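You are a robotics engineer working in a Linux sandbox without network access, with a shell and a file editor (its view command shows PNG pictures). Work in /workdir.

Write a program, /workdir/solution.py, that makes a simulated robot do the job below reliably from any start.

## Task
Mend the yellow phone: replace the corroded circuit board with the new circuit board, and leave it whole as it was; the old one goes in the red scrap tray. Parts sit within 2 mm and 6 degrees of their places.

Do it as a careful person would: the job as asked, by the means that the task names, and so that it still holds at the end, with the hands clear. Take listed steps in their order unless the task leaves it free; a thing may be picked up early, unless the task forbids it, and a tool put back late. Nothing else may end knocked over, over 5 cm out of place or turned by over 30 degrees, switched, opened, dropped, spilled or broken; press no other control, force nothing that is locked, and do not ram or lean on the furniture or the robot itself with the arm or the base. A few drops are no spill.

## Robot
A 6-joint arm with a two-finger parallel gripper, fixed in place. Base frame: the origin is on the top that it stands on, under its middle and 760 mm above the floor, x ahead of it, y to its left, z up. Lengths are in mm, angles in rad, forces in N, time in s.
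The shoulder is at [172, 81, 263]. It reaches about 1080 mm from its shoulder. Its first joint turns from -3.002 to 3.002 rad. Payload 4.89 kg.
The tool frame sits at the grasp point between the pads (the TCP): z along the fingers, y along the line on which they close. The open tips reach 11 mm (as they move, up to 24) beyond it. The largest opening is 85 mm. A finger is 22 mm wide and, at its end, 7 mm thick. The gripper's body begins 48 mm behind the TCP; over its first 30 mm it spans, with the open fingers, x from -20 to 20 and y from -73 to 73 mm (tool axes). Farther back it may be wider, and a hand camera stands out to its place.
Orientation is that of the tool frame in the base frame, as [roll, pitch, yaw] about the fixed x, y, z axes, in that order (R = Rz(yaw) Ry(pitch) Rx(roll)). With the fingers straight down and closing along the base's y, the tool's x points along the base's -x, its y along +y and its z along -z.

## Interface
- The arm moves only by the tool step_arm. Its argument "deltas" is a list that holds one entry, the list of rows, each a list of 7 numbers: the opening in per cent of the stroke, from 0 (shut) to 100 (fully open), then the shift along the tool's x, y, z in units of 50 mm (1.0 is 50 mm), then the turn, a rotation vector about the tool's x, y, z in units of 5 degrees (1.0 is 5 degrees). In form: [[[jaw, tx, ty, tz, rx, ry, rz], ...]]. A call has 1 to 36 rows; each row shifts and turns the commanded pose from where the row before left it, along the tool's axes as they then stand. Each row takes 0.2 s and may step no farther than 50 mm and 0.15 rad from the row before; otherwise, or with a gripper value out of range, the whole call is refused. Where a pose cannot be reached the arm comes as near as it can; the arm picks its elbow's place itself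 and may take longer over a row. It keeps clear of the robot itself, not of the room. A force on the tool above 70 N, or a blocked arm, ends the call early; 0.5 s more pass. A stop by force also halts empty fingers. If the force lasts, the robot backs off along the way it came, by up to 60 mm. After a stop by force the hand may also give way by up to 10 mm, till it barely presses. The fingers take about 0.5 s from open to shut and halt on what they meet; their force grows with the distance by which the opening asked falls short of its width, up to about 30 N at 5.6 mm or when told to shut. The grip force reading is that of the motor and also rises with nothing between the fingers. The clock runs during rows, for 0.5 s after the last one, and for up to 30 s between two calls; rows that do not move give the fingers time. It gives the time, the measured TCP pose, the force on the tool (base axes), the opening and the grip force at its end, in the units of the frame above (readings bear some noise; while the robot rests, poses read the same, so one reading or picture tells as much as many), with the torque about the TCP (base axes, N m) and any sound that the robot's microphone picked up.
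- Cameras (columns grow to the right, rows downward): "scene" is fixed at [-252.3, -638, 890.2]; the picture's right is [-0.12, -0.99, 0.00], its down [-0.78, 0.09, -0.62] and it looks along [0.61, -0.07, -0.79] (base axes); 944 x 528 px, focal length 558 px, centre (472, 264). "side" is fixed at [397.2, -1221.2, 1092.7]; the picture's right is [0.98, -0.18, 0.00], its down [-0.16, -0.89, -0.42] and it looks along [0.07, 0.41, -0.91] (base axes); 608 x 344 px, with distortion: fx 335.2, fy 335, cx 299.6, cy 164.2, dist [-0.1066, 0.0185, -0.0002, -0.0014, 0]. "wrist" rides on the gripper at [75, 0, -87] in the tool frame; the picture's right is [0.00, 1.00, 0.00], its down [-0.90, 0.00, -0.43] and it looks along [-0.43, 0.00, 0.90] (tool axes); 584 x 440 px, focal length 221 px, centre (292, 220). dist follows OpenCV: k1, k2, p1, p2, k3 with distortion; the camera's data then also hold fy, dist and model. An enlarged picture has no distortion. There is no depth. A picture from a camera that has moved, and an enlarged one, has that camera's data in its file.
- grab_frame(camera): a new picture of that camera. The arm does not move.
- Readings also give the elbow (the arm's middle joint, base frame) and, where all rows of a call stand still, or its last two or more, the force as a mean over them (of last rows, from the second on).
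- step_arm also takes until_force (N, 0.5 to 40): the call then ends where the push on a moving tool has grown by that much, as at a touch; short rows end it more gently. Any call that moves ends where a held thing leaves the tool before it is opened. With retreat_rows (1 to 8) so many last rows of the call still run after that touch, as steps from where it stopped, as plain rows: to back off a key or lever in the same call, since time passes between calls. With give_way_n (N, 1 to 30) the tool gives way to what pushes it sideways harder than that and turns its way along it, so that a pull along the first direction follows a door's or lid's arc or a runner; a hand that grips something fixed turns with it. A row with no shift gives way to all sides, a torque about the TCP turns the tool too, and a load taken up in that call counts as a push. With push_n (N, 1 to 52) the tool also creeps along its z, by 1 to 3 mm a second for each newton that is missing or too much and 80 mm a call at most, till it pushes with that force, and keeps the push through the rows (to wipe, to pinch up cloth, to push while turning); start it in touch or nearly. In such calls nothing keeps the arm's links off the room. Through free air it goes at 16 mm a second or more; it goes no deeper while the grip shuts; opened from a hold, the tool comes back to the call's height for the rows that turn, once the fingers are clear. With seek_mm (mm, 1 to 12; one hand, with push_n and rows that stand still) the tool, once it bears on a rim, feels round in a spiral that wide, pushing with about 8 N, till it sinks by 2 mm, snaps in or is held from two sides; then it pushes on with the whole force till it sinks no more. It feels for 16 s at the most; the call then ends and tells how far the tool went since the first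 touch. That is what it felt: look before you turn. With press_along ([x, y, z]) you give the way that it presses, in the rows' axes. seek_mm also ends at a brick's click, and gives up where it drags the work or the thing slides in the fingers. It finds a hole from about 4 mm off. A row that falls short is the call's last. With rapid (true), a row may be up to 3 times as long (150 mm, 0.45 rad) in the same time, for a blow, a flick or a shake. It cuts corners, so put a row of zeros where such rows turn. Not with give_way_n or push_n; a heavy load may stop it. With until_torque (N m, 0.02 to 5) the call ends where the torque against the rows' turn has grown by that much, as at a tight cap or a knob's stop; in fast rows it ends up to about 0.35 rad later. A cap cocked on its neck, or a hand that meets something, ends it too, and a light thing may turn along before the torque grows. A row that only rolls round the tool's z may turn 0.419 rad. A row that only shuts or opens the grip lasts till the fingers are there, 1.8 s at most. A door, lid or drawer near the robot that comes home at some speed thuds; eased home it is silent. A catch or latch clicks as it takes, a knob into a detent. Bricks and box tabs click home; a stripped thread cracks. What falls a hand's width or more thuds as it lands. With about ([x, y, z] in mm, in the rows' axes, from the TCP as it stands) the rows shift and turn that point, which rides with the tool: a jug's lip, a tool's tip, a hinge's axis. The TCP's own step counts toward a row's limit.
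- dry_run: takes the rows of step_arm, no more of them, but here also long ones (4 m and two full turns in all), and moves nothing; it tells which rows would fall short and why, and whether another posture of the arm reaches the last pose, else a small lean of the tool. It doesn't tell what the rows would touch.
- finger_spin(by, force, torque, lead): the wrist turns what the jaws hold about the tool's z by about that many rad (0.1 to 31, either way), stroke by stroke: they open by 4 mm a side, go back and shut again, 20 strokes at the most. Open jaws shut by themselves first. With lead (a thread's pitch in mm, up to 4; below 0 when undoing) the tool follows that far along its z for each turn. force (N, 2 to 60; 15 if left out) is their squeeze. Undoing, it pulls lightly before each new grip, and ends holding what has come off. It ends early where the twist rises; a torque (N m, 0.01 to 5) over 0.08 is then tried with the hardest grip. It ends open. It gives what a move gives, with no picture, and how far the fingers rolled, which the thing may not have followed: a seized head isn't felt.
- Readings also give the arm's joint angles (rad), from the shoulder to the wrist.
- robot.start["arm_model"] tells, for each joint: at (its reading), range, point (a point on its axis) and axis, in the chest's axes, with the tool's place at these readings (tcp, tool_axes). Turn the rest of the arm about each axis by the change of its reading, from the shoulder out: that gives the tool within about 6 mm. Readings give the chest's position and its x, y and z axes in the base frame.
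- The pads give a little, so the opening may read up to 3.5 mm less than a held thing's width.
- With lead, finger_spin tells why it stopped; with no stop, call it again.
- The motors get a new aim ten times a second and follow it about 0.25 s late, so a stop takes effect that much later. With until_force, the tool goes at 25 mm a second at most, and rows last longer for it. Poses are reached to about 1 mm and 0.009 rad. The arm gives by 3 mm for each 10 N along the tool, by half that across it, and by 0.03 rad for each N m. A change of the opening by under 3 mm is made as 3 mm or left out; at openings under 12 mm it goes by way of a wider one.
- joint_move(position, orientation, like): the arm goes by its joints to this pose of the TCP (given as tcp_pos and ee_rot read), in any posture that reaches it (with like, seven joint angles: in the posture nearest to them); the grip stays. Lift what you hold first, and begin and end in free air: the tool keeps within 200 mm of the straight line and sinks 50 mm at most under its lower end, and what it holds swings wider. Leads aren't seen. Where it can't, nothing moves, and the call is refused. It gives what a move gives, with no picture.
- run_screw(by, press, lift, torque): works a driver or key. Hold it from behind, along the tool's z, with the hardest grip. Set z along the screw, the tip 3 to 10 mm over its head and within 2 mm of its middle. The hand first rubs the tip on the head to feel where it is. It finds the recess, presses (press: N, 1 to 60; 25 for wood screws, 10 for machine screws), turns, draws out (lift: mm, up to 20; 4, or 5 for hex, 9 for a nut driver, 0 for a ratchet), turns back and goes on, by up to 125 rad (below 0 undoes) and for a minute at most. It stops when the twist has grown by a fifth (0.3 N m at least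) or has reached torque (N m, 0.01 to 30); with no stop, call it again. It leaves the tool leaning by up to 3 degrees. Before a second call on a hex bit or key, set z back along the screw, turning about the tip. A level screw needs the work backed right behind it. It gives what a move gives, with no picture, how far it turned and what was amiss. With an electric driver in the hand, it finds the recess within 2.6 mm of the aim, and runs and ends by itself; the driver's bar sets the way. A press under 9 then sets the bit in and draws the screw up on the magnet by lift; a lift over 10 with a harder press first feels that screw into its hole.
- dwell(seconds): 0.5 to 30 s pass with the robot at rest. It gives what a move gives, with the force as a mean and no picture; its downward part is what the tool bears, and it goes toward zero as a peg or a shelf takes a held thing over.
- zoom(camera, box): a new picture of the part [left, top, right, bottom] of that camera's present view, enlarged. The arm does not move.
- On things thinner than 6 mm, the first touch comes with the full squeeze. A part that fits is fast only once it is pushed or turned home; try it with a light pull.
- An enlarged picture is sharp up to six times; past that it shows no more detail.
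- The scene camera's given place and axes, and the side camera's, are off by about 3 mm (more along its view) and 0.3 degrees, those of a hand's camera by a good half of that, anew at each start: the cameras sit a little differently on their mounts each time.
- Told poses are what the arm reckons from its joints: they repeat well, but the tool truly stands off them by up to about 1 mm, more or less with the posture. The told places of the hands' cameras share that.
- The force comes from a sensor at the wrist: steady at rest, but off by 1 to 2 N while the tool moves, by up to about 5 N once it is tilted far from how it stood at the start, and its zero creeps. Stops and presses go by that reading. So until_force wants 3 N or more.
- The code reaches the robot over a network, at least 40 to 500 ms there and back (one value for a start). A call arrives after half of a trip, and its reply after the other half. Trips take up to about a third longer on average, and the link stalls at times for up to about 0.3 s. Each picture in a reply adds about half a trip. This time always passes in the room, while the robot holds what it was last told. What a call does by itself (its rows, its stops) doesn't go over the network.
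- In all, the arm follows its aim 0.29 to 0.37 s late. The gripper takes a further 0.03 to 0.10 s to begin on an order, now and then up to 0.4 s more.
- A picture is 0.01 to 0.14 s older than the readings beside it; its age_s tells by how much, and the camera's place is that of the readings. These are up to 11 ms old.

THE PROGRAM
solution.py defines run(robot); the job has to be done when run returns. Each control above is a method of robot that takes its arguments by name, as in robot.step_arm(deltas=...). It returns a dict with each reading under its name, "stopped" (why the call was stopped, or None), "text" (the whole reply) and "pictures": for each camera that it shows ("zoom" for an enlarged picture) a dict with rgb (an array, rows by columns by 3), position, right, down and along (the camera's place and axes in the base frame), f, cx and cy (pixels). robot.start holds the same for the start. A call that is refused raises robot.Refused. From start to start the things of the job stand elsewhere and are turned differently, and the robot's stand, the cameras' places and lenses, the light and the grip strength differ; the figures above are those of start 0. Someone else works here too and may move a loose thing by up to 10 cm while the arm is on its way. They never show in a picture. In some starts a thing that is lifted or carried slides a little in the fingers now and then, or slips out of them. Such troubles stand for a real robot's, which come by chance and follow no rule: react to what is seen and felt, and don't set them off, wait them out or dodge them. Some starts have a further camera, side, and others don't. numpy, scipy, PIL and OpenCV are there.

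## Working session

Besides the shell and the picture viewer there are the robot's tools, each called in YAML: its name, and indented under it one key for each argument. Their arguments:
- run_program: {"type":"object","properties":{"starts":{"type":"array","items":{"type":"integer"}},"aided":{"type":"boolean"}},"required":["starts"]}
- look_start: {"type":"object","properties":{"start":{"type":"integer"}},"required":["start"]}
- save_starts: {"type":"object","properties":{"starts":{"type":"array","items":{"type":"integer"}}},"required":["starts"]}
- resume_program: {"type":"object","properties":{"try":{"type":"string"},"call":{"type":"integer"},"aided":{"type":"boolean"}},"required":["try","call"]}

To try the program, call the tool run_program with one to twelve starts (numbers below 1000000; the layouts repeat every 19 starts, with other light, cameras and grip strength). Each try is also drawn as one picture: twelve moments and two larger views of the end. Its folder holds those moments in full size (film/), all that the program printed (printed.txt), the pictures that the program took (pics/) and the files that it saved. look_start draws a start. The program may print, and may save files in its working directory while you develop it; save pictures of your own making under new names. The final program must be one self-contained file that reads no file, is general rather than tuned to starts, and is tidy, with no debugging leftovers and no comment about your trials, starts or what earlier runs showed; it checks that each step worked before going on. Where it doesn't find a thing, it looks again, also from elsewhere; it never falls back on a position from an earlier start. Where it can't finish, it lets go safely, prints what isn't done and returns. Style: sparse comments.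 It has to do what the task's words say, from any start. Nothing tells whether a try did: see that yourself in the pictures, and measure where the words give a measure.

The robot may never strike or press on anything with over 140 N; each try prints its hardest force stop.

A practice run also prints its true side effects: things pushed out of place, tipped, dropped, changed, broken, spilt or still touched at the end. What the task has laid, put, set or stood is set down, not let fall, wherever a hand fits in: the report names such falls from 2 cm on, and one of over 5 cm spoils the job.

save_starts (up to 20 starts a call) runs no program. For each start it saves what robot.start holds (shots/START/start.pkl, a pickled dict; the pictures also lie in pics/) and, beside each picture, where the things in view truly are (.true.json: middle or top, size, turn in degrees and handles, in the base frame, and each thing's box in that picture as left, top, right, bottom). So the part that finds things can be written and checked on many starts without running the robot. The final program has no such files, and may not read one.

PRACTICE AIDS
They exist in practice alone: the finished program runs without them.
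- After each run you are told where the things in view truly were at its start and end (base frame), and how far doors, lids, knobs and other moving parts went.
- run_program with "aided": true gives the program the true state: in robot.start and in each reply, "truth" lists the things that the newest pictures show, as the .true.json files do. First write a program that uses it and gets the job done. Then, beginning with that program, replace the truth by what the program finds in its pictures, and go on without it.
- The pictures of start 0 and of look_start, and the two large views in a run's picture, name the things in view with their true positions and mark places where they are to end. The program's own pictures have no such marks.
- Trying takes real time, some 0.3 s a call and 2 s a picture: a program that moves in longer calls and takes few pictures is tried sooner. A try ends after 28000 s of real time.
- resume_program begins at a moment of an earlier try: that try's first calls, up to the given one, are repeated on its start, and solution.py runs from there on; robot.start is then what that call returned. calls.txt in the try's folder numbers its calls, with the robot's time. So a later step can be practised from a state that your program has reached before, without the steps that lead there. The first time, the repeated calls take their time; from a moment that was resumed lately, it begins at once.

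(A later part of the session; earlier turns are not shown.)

```bash
cd /workdir; wc -l src/*.py dev/*.py; cat src/00_head.py src/10_parts.py src/15_models.py
```

```text
   63 src/00_head.py
   72 src/10_parts.py
   48 src/15_models.py
  208 src/20_vision.py
   28 src/25_colour.py
  124 src/30_arm.py
  345 src/40_job.py
   48 dev/base.py
   15 dev/build.py
   15 dev/card.py
   87 dev/devlog.py
   33 dev/lib.py
   12 dev/lm.py
   10 dev/mont.py
   10 dev/o1.py
   53 dev/ortho0.py
   49 dev/refine.py
    6 dev/show.py
   11 dev/t_coarse.py
   24 dev/x1.py
   23 dev/x_pull.py
 1284 total
"""Replaces the yellow phone's corroded circuit board.

Poses are 4x4 matrices in mm. A part's frame is that of the phone while the part
is in its place: x across the phone, y toward the loudspeaker, z up from the bench.
"""
import cv2
import numpy as np
from scipy import fft
from scipy.spatial.transform import Rotation


class Trouble(Exception):
    pass


def pose(at=(0, 0, 0), turn=(0, 0, 0)):
    T = np.eye(4)
    T[:3, :3] = turn if np.ndim(turn) == 2 else Rotation.from_rotvec(turn).as_matrix()
    T[:3, 3] = at
    return T


def flat(x, y, z=0.0, yaw=0.0):
    return pose((x, y, z), (0, 0, yaw))


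def inv(T):
    return pose(-T[:3, :3].T @ T[:3, 3], T[:3, :3].T)


def place(T, points):
    return np.asarray(points, float) @ T[:3, :3].T + T[:3, 3]


def raised(T, dz):
    return flat(0, 0, dz) @ T


def rotvec(T):
    return Rotation.from_matrix(T[:3, :3]).as_rotvec()


def yaw_of(T):
    return np.arctan2(T[1, 0] - T[0, 1], T[0, 0] + T[1, 1])


def tilt_of(T):
    return np.arccos(np.clip(T[2, 2], -1, 1))


def wrap(angle):
    return (angle + np.pi) % (2 * np.pi) - np.pi


def corners(xs, ys, zs):
    return np.array([(x, y, z) for x in xs for y in ys for z in zs], float)


def tip_reach(opening):
    """How far the fingertips stand beyond the TCP; they swing on an arc."""
    return np.sqrt(57.5 ** 2 - (opening / 2 - 5.5) ** 2) - 33.45


# ---------------------------------------------------------------- the parts

LIGHT, DARK = (1, 1, 1), (-1, -1, -1)
WARM, COOL = (1, 0.3, -1.3), (-1, -0.3, 1.3)
GOLD, INK, ANY = (1.2, 0.8, -0.6), (-1.3, -1, 0), (0, 0, 0)


def line(a, b):
    """Points along an edge and their normals, which point to the right of a -> b."""
    a, b = np.array(a, float), np.array(b, float)
    length = np.linalg.norm(b - a)
    along = (b - a) / length
    if length < 2.2:
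        return np.zeros((0, 4))
    s = np.linspace(0.8, length - 0.8, max(2, int(length / 1.3)))
    return np.c_[a + s[:, None] * along, np.tile((along[1], -along[0]), (len(s), 1))]


def arc(x, y, r, start=0.0, sweep=2 * np.pi):
    n = int(sweep * max(r, 2.6) / 1.1)
    a = start + (np.arange(n) + 0.5) / n * sweep
    return np.c_[x + r * np.cos(a), y + r * np.sin(a), np.cos(a), np.sin(a)]


def polygon(*points):
    return np.vstack([line(a, b) for a, b in zip(points, points[1:] + points[:1])])


def rect(x, y, hx, hy, r=0.0):
    a, b = hx - r, hy - r
    edges = [line((x + hx, y - b), (x + hx, y + b)), line((x + a, y + hy), (x - a, y + hy)),
             line((x - hx, y + b), (x - hx, y - b)), line((x - a, y - hy), (x + a, y - hy))]
    if r > 2:
        edges += [arc(x + i * a, y + j * b, r, k * np.pi / 2, np.pi / 2)
                  for k, (i, j) in enumerate(((1, 1), (-1, 1), (-1, -1), (1, -1)))]
    return np.vstack(edges)


def frame_outline(inner, ear, end):
    """Outline of a black frame: rounded at the phone's end, with two ears at the battery."""
    s = np.sign(end)
    body = rect(0, end - s * 50, 25.5, 50, 7)
    body = body[s * body[:, 1] > s * ear + 0.8]
    return np.vstack([body, line((-s * 22, inner), (s * 22, inner))])


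class Part:
    """Size, grip and visible edges of a part.

    marks: (edge points, height, colour of the inside against the outside) of flat prints.
    walls: the same with the wall's foot added, for outlines.
    """

    def __init__(self, name, middle, half, foot, top, tips=None, snaps=False, blue=False, marks=(), walls=(), symmetry=1):
        self.name, self.half, self.foot, self.top, self.tips = name, half, foot, top, tips
        self.width = 2 * half[0]
        self.snaps, self.blue, self.symmetry = snaps, blue, symmetry
        self.middle = np.array([0, middle, top], float)
        self.box = corners((-half[0], half[0]), (middle - half[1], middle + half[1]), (foot, top))
        self.face = self.middle + corners(*(np.linspace(-0.8, 0.8, 7) * h for h in half), (0,))
        groups = [(e, z, tint, z) for e, z, tint in marks] + list(walls)
        table = np.vstack([np.c_[e, np.tile((z, low, *tint), (len(e), 1))] for e, z, tint, low in groups])
        self.points = table[:, [0, 1, 4]]
        self.normals = np.c_[table[:, 2:4], np.zeros(len(table))]
        self.lows = table[:, 5]
        self.tints = table[:, 6:] / np.maximum(np.linalg.norm(table[:, 6:], axis=1, keepdims=True), 1e-9)
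        self.is_mark = self.lows == self.points[:, 2]

    def around(self, T, margin):
        return place(T, self.box + np.sign(self.box - self.middle) * (margin, margin, 0))


def circuit_board(name, blue):
    return Part(
        name, 0, (25.5, 59), 38.6, 40.2, tips=36.9, blue=blue,
        marks=[(rect(0, 9, 22, 28), 41.3, ANY), (rect(-16, -44.7, 5, 9.5), 41.5, ANY),
               (rect(0, -47.2, 4.6, 4.6), 40.4, GOLD), (rect(0, -47.2, 8.1, 8.1, 1), 41.3, DARK)]
        + [(rect(x, 54.1, 1.2, 3.05), 40.3, GOLD) for x in range(-8, 9, 4)]
        + [(arc(s * x, y, 1.95), 40.1, ANY) for x, y in PINS for s in (-1, 1)],
        walls=[(rect(0, 0, 25.5, 59, 7), 40.2, ANY, 39.6)])


PINS = ((14, 50.15), (20, -27.2))
SHELL = Part(
    'shell', 0, (29, 62), 36, 50, tips=38, snaps=True,
    marks=[(rect(0, 5.85, 19.9, 30.9, 4), 50, INK), (rect(0, -47.2, 14.9, 7.95, 5), 50, INK),
           (arc(0, -47.2, 4.95), 50.4, LIGHT), (arc(0, -47.2, 3.75), 50.4, DARK),
           (arc(-10, -47.2, 2.15), 50.2, LIGHT)]
    + [(rect(x, 49.8, 0.6, 4), 50, INK) for x in range(-9, 10, 3)],
    walls=[(rect(0, 0, 29, 62, 9), 49.7, WARM, 35.8)])
BATTERY = Part(
    'battery', 9, (22.5, 29), 41.3, 47.3, tips=42.4,
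    marks=[(rect(0, -17, 21.5, 2.35), 47.3, WARM), (polygon((-4.3, -6.45), (0, -12.05), (4.3, -6.45)), 47.3, DARK)],
    walls=[(rect(0, 9, 22.5, 29, 1.5), 47, LIGHT, 41.9)])
SPEAKER = Part(
    'loudspeaker', 46, (25.5, 13), 40.2, 47.6, tips=42, snaps=True,
    marks=[(rect(0, 49.3, 9.05, 6.3), 47.65, LIGHT), (rect(0, 49.3, 6.05, 3.8), 47.7, DARK)]
    + [(arc(x, 50.1, 2.07), 47.45, ANY) for x in (-14, 14)],
    walls=[(frame_outline(39, 33, 59), 47.3, ANY, 40.4)])
COVER = Part(
    'camera cover', -37, (25.5, 22), 40.2, 47.6, tips=42, snaps=True,
    marks=[(rect(0, -27.15, 10.07, 3.05, 1), 47.6, LIGHT), (rect(0, -32.6, 21, 0.4), 47.65, LIGHT),
           (rect(-15.3, -48.85, 3.6, 0.66), 47.65, LIGHT), (rect(-16.8, -52.95, 5.1, 0.76), 47.65, LIGHT),
           (arc(0, -47.3, 5.03), 47.3, ANY)]
    + [(rect(x, -44.3, 0.36, 11), 47.7, LIGHT) for x in (-8.63, 8.63)],
    walls=[(frame_outline(-21.1, -15, -59), 47.4, ANY, 40.4)])
BLOCK = Part(
    'camera block', -47.2, (6, 6), 40.3, 45.2, tips=42.5, symmetry=4,
    marks=[(arc(0, -47.2, 2.86), 47.05, LIGHT), (arc(0, -47.2, 1.94), 47.1, DARK)],
    walls=[(rect(0, -47.2, 5.85, 5.85, 0.5), 45.1, ANY, 40.4), (arc(0, -47.2, 3.95), 46.5, DARK, 45.2)])
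OLD_BOARD = circuit_board('corroded board', blue=False)
NEW_BOARD = circuit_board('new board', blue=True)
CHASSIS = Part(
    'chassis', 0, (29, 62), 30, 38.5,
    marks=[(rect(0, 0, 16.85, 55.85), 38.5, ANY)]
    + [(rect(0, y, 23.1, 4.5), 36.4, LIGHT) for y in (-66, 66)]
    + [(arc(s * x, y, 0.6), 44.9, GOLD) for x, y in PINS for s in (-1, 1)])
TRAY = Part('scrap tray', 0, (42.5, 77.5), 8, 30, symmetry=2, walls=[(rect(0, 0, 42.5, 77.5, 8), 29.5, WARM, 9)])
```

```bash
cd /workdir; cat src/20_vision.py src/25_colour.py src/30_arm.py
```

```text
# ---------------------------------------------------------------- seeing

class View:
    """One picture. `mount` is the shared correction of its camera's told place."""

    def __init__(self, picture, mount=None, blockers=()):
        self.rgb = np.asarray(picture['rgb'])[..., :3].astype(np.float32)
        axes = np.column_stack([picture['right'], picture['down'], picture['along']])
        self.told = pose(picture['position'], Rotation.from_matrix(axes).as_matrix())
        self.focal = np.array([picture['f'], picture.get('fy', picture['f'])])
        self.centre = np.array([picture['cx'], picture['cy']]) - 0.5
        self.dist = picture.get('dist')
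        self.mount = np.zeros(6) if mount is None else mount
        self.clear = np.ones(self.rgb.shape[:2], np.uint8)
        for solid in blockers:
            hull = cv2.convexHull(np.clip(self.project(solid), -2e4, 2e4).round().astype(np.int32))
            cv2.fillConvexPoly(self.clear, hull, 0)

    def camera(self, mount=None):
        mount = self.mount if mount is None else mount
        return self.told @ pose(mount[:3], mount[3:])

    def project(self, points, mount=None):
        q = place(inv(self.camera(mount)), points)
        xy = q[..., :2] / np.maximum(q[..., 2:], 1.0)
        if self.dist is not None:
            r2 = np.minimum((xy ** 2).sum(-1, keepdims=True), 2.0)
            xy = xy * (1 + self.dist[0] * r2 + self.dist[1] * r2 ** 2)
        return xy * self.focal + self.centre

    def sample(self, uv, image=None):
        uv = np.clip(uv, -1e4, 1e4).astype(np.float32)
        image = self.rgb if image is None else image
        return cv2.remap(image, uv[..., 0], uv[..., 1], cv2.INTER_LINEAR, borderMode=cv2.BORDER_REPLICATE)

    def shows(self, uv):
        col, row = np.round(np.clip(uv, -9, 1e4)).astype(int).transpose(-1, *range(uv.ndim - 1))
        h, w = self.clear.shape
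        inside = (col > 0) & (col < w - 1) & (row > 0) & (row < h - 1)
        return inside & (self.clear[np.clip(row, 0, h - 1), np.clip(col, 0, w - 1)] > 0)

    def scale(self, point):
        """Pixels per mm at a point."""
        return self.focal[0] / max(place(inv(self.camera()), point)[2], 1.0)

    def rectify(self, plane, half, cell):
        """The picture on the xy plane of a pose (rows along y), and where it is visible."""
        xs, ys = (np.arange(-int(h / cell), int(h / cell) + 1) * cell for h in half)
        x, y = np.meshgrid(xs, ys)
        uv = self.project(place(plane, np.stack([x, y, 0 * x], -1)))
        blur = 0.4 * cell * self.scale(plane[:3, 3])
        image = cv2.GaussianBlur(self.rgb, (0, 0), blur) if blur > 0.5 else self.rgb
        return self.sample(uv, image), self.shows(uv), xs, ys


class Edges:
    """The edges that a view shows within `span` mm of where a posed part has its own."""

    def __init__(self, view, part, T, span):
        self.view = view
        points = part.points.copy()
        facing = ((place(inv(T), view.camera()[:3, 3]) - points) * part.normals).sum(1) > 0
        points[facing, 2] = part.lows[facing]
        uv = view.project(place(T, points))
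        along = view.project(place(T, points + np.cross((0, 0, 1), part.normals) * 0.1)) - uv
        out = view.project(place(T, points + part.normals * 0.1)) - uv
        along /= np.linalg.norm(along, axis=1, keepdims=True) + 1e-12
        normal = along[:, ::-1] * (1, -1)
        normal *= np.sign((normal * out).sum(1, keepdims=True))
        density = np.maximum((normal * out).sum(1) * 10, 0.05)
        margin = (0.8 * density + 1)[:, None] * normal
        keep = view.shows(uv + margin) & view.shows(uv - margin)
        self.index = np.flatnonzero(keep)
        self.points, self.normal, self.density = points[keep], normal[keep], density[keep]
        self.polar = part.tints[keep].sum(1).clip(-1, 1)
        self.is_mark = part.is_mark[keep]
        self.target = uv[keep]
        self.found = np.zeros(len(self.index), bool)
        self.offset = np.zeros(len(self.index))
        if len(self.index):
            self.locate(along[keep], part.tints[keep], span)
        self.sigma = np.hypot(np.where(self.is_mark, 0.1, 0.35), 0.3 / self.density)

    def locate(self, along, tints, span):
        scale = np.median(self.density)
        reach = np.maximum(span * self.density, 1.5)[:, None]
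        s = np.arange(-np.ceil(reach.max()) - 2, np.ceil(reach.max()) + 2.1, 0.5)
        image = cv2.GaussianBlur(self.view.rgb, (0, 0), max(0.6, 0.11 * scale))
        ray = self.target[:, None] + s[None, :, None] * self.normal[:, None]
        profile = sum(self.view.sample(ray + k * scale * along[:, None], image) for k in (-0.35, 0, 0.35)) / 3
        change = (profile[:, 2:] - profile[:, :-2]) * max(1.0, 0.2 * scale)
        s = s[1:-1]
        response = np.where(tints.any(1)[:, None], -(change * tints[:, None]).sum(2), np.linalg.norm(change, axis=2))
        peak = np.zeros(response.shape, bool)
        peak[:, 1:-1] = (response[:, 1:-1] >= response[:, :-2]) & (response[:, 1:-1] > response[:, 2:])
        worth = np.sqrt(response.clip(0)) * (1 - 0.5 * (s / reach) ** 2) * (peak & (np.abs(s) <= reach))
        rows, k = np.arange(len(worth)), worth.argmax(1).clip(1, len(s) - 2)
        a, b, c = (response[rows, k + i] for i in (-1, 0, 1))
        shift = s[k] + 0.25 * (a - c) / np.minimum(a - 2 * b + c, -1e-6)
        self.found = (worth[rows, k] > 0) & (b > 3.5)
        shift = np.where(self.found, shift, 0)
        self.offset = shift / self.density
        self.target = self.target + shift[:, None] * self.normal

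    def misfit(self, T, bloom, mount=None):
        """Distances in mm; light areas look `bloom` pixels wider than they are."""
        uv = self.view.project(place(T, self.points), mount)
        return (((uv - self.target) * self.normal).sum(1) + bloom * self.polar) / self.density * self.found


def solve(misfit, x, spread, sigma, width):
    """Robust Gauss-Newton; x is drawn toward zero with the given spread."""
    for _ in range(4):
        r = misfit(x)
        J = np.column_stack([(misfit(x + d) - r) / 1e-3 for d in np.diag(spread) * 1e-3])
        w = 0.4 / sigma ** 2 / (1 + (r / np.maximum(width, 1.5 * sigma)) ** 2) ** 2
        x = x - spread * np.linalg.solve(J.T @ (J * w[:, None]) + np.eye(len(x)), J.T @ (w * r) + x / spread)
    return x


def nudged(part, T, x):
    return T @ pose(part.middle) @ pose(x[:3], x[3:6]) @ pose(-part.middle)


def agreement(part, views, T):
    """Share of the part's visible edges that the views show in their places."""
    edges = [Edges(view, part, T, 0.9) for view in views]
    weight = np.concatenate([np.where(e.is_mark, 1.0, 0.4) for e in edges])
    good = np.concatenate([e.found & (np.abs(e.offset) < 2.2 * e.sigma + 0.1) for e in edges])
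    whole = np.where(part.is_mark, 1.0, 0.4).sum()
    share = (weight * good).sum() / max(weight.sum(), 0.5 * whole)
    red, _, blue = views[0].sample(views[0].project(place(T, part.face))[None])[0].T + 12
    return share if part.blue else share * min(1, 1.25 - np.mean(blue > 1.5 * red))


def fit(part, views, T, spread, spans=(2.0, 1.2, 0.7, 0.5)):
    """Refines a part's pose; returns it and its agreement."""
    spread = np.r_[spread, 0.4]
    x = np.zeros(7)
    for span in spans:
        edges = [Edges(view, part, nudged(part, T, x), span) for view in views]
        x = solve(lambda x: np.concatenate([e.misfit(nudged(part, T, x), x[6]) for e in edges]),
                  x, spread, np.concatenate([e.sigma for e in edges]), 0.5 * span - 0.1)
    T = nudged(part, T, x)
    return T, agreement(part, views, T)


def reconcile(part, sightings, T):
    """The camera mount and part pose that explain several (view, apparent pose) pairs; T's height is known."""
    def misfit(x):
        errors = [inv(nudged(part, T, x)) @ view.camera(x[6:]) @ inv(view.camera()) @ seen for view, seen in sightings]
        return np.concatenate([np.r_[place(E, part.middle) - part.middle, 70 * rotvec(E)] for E in errors])

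    spread = np.array([5, 5, 0.03, 0.002, 0.002, 0.05, 3, 3, 3, 0.003, 0.003, 0.003])
    x = solve(misfit, np.zeros(12), spread, 0.08, 50)
    return x[6:], nudged(part, T, x)


def candidates(part, view, T, radius, swing, count=4):
    """Poses within `radius` mm and `swing` rad of T, in its plane, whose edges match the view."""
    size = np.hypot(*part.half)
    plane = T @ pose(part.middle)
    cell = max(0.8 / view.scale(plane[:3, 3]), min(size / 45, 0.8), 0.3)
    image, seen, xs, ys = view.rectify(plane, (radius + size + 3,) * 2, cell)
    gx, gy = (cv2.Sobel(image, cv2.CV_32F, *d) / 8 for d in ((1, 0), (0, 1)))
    soft = lambda a: cv2.GaussianBlur(a.sum(2), (0, 0), 0.9)
    field = (soft(gx * gx - gy * gy) + 2j * soft(gx * gy)) / (soft(gx * gx + gy * gy) + 30)
    field = field * cv2.erode(seen.astype(np.uint8), np.ones((5, 5), np.uint8))
    shape = [fft.next_fast_len(n) for n in field.shape]
    spectrum = fft.fft2(field.astype(np.complex64), shape)
    eye = place(inv(plane), view.camera()[:3, 3])
    lean = (eye[0] + 1j * eye[1]) / eye[2]
    points = part.points - part.middle
    spots, normals = points[:, 0] + 1j * points[:, 1], part.normals[:, 0] + 1j * part.normals[:, 1]
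    weight = np.where(part.is_mark, 1.0, 0.6)
    step = min(2 * cell / size, 0.12)
    swing = min(swing, np.pi / part.symmetry)
    best, best_yaw = np.full(field.shape, -np.inf), np.zeros(field.shape)
    for yaw in np.linspace(-swing, swing, 2 * int(np.ceil(swing / step)) + 1):
        at = (spots * np.exp(1j * yaw) - points[:, 2] * lean) / cell
        stamp = np.zeros(shape, np.complex64)
        np.add.at(stamp, (np.round(at.imag).astype(int), np.round(at.real).astype(int)),
                  weight * (normals * np.exp(1j * yaw)) ** 2)
        score = fft.ifft2(spectrum * fft.fft2(stamp).conj()).real[:len(ys), :len(xs)]
        best_yaw[score > best] = yaw
        best = np.maximum(best, score)
    best[(np.abs(ys)[:, None] > radius) | (np.abs(xs) > radius)] = -np.inf
    poses = []
    for _ in range(count):
        row, col = np.unravel_index(best.argmax(), best.shape)
        if best[row, col] < 0.12 * weight.sum():
            break
        poses.append(nudged(part, T, (xs[col], ys[row], 0, 0, 0, best_yaw[row, col])))
        best[np.hypot(ys[:, None] - ys[row], xs - xs[col]) < 3] = -np.inf
    return poses


def search(part, view, guesses, radius, swing, spread):
    """The best pose of a part near any of the guesses, and its agreement."""
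    results = [(None, 0.0)]
    for guess in guesses:
        for T in candidates(part, view, guess, radius, swing):
            results.append(fit(part, [view], T, spread))
            if results[-1][1] > 0.85:
                return results[-1]
    return max(results, key=lambda result: result[1])


def hues(rgb):
    """Masks of yellow, blue and red pixels."""
    r, g, b = np.moveaxis(rgb + 6, -1, 0)
    return ((r > 1.5 * b) & (g > 1.3 * b) & (g > 0.58 * r) & (r > 0.92 * g) & (r > 70),
            (b > 1.22 * r) & (b > 1.03 * g) & (g > 0.95 * r),
            (r > 1.5 * g) & (r > 1.45 * b))


def yellow_spots(view):
    """Places of phone-sized yellow things that lie among blue, each with a score, best first."""
    cell = 3.0
    image, seen, xs, ys = view.rectify(flat(0, 0, SHELL.top - 4), (1150, 1150), cell)
    yellow, blue, _ = (mask & seen for mask in hues(image))
    count, labels, stats, middles = cv2.connectedComponentsWithStats(
        cv2.morphologyEx(yellow.astype(np.uint8), cv2.MORPH_CLOSE, np.ones((3, 3), np.uint8)))
    spots = []
    for k in range(1, count):
        if not 900 < stats[k, cv2.CC_STAT_AREA] * cell ** 2 < 14000:
            continue
        rows, cols = np.nonzero(labels == k)
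        (x, y), sides, _ = cv2.minAreaRect(np.c_[xs[cols], ys[rows]].astype(np.float32))
        distance = np.hypot(xs - x, ys[:, None] - y)
        ring = seen & (distance > 60) & (distance < 120)
        likeness = np.exp(-np.sum((np.log((np.sort(sides) + 1) / (64, 126)) / 0.45) ** 2))
        spots.append(((blue[ring].sum() / max(ring.sum(), 1) + 0.05) * likeness, np.array([x, y, 0.0])))
    return sorted(spots, key=lambda spot: -spot[0])


# ---------------------------------------------------------------- moving

STROKE = 85.0
ROLL_LIMIT = 2.95


class Arm:
    def __init__(self, robot):
        self.robot = robot
        self.mount = np.zeros(6)
        self.read(robot.start)
        self.aim = self.tool.copy()
        self.lens_places = [inv(self.tool) @ View(robot.start['pictures']['wrist']).told]
        self.opening = min(self.width, STROKE)
        self.heard = ''
        self.lost = False

    def read(self, reply):
        self.tool = pose(reply['tcp_pos'], Rotation.from_euler('xyz', reply['ee_rot']).as_matrix())
        self.force = np.array(reply.get('mean force', reply['wrist_force']), float)
        self.width = reply['width']
        self.roll = reply['joint angles'][-1]

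    def send(self, rows, **options):
        """Runs rows of (shift in mm, turn in rad); returns why they were cut short, if they were."""
        rows = [[100 * self.opening / STROKE, *map(float, np.r_[shift / 50, turn / np.radians(5)])] for shift, turn in rows]
        for first in range(0, len(rows), 36):
            reply = self.robot.step_arm(deltas=[rows[first:first + 36]], **options)
            self.read(reply)
            self.heard += str(reply.get('heard', ''))
            trace(reply, options)  #dev
            if reply['stopped']:
                self.lost |= 'left the tool' in reply['stopped']
                self.aim = self.tool.copy()
                return reply['stopped']
        return None

    def move(self, *targets, step=40.0, free=False, **options):
        """Straight lines through the targets; `free` says that nothing is touched at the end."""
        rows = []
        for target in targets:
            shift, turn = (inv(self.aim) @ target)[:3, 3], self.turn_to(target)
            n = max(1, int(np.ceil(max(np.linalg.norm(shift) / step, np.linalg.norm(turn) / 0.14))))
            rows += [(Rotation.from_rotvec(-turn * i / n).apply(shift) / n, turn / n) for i in range(n)]
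            self.aim = target.copy()
        stopped = self.send(rows + [(np.zeros(3), np.zeros(3))] * free, **options)
        if free and not stopped:
            drift = inv(self.aim) @ self.tool
            self.aim = self.aim @ pose(0.25 * drift[:3, 3], 0.15 * rotvec(drift))
        return stopped

    def turn_to(self, target):
        return rotvec(inv(self.aim) @ target)

    def roll_at(self, target):
        """The last joint's angle at an upright tool pose, unwrapped."""
        bearing = lambda T: np.arctan2(T[1, 3], T[0, 3] - 60) - np.arcsin(min(1, 140 / np.hypot(T[1, 3], T[0, 3] - 60)))
        heading = lambda T: np.arctan2(T[1, 0], T[0, 0])
        return self.roll + wrap(bearing(target) - bearing(self.tool)) - wrap(heading(target) - heading(self.tool))

    def travel(self, target, height):
        """Up to `height` if need be, across, and down onto the target."""
        above = lambda T: raised(T, max(0, height - T[2, 3]))
        way = [above(self.aim)] if self.aim[2, 3] < height - 1 else []
        if abs(self.roll_at(target)) > np.pi:
            back = -np.sign(self.roll_at(target))
            way += [above(self.aim) @ pose(turn=(0, 0, back * 2.0 * k)) for k in (1, 2)
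                    if abs(self.roll + back * 2.0 * k) < ROLL_LIMIT]
        way += [above(target)] + [target] * bool(target[2, 3] < height)
        return self.move(*way, free=True)

    def hold(self, rows=2):
        return self.send([(np.zeros(3), np.zeros(3))] * rows)

    def grip(self, opening):
        self.opening = float(np.clip(opening, 0, STROKE))
        return self.hold(3)

    def touch(self, target, force=4.0, step=1.0):
        """Moves straight toward the target and tells whether something stopped the tool."""
        start = self.aim[:3, 3].copy()
        way = target[:3, 3] - start
        stopped = self.move(target, step=step, until_force=force)
        if stopped and "row's line" in stopped:
            self.aim = pose(start + way * (way @ (self.tool[:3, 3] - start)) / (way @ way), target[:3, :3])
        return bool(stopped)

    def lift(self, height, **options):
        return self.move(raised(self.aim, height), **options)

    def blockers(self):
        half, tip = self.width / 2, tip_reach(self.width)
        solids = [corners((-45, 38), (-75, 75), (-62, -58))]
        for s in (-1, 1):
            pad = corners((-11.5, 11.5), (s * (half - 0.2), s * (half + 13)), (tip - 38, tip + 0.5))
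            link = np.vstack([corners((-14, 14), (s * (half + 3), s * (half + 19)), (tip - 32,)),
                              corners((-20, 20), (s * (half + 1), s * (half + 34)), (tip - 52,)),
                              corners((-20, 20), (s * (0.6 * half + 2), s * (half + 34)), (-62,))])
            solids += [pad, link]
        return [place(self.tool, solid) for solid in solids]

    def lens(self):
        mean = np.mean(self.lens_places, axis=0)
        return pose(mean[:3, 3], Rotation.from_matrix(mean[:3, :3]).as_matrix())

    def look(self, points=None, hidden=()):
        """A hand camera picture, enlarged onto the points if there are any."""
        if points is None:
            picture = self.robot.grab_frame(camera='wrist')['pictures']['wrist']
        else:
            lens = self.robot.start['pictures']['wrist']
            size = np.array(lens['rgb'].shape[1::-1])
            q = place(inv(self.tool @ self.lens()), points)
            uv = np.clip(lens['f'] * q[:, :2] / np.maximum(q[:, 2:], 5) + (lens['cx'], lens['cy']), 0, size)
            half = np.maximum(np.ptp(uv, axis=0), size / 6) / 2
            middle = np.clip((uv.min(0) + uv.max(0)) / 2, half, size - half)
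            box = [int(v) for v in np.r_[middle - half, middle + half]]
            picture = self.robot.zoom(camera='wrist', box=box)['pictures']['zoom']
        view = View(picture, self.mount, self.blockers() + list(hidden))
        self.lens_places.append(inv(self.tool) @ view.told)
        view.tool = view.told @ inv(self.lens())
        return view
```

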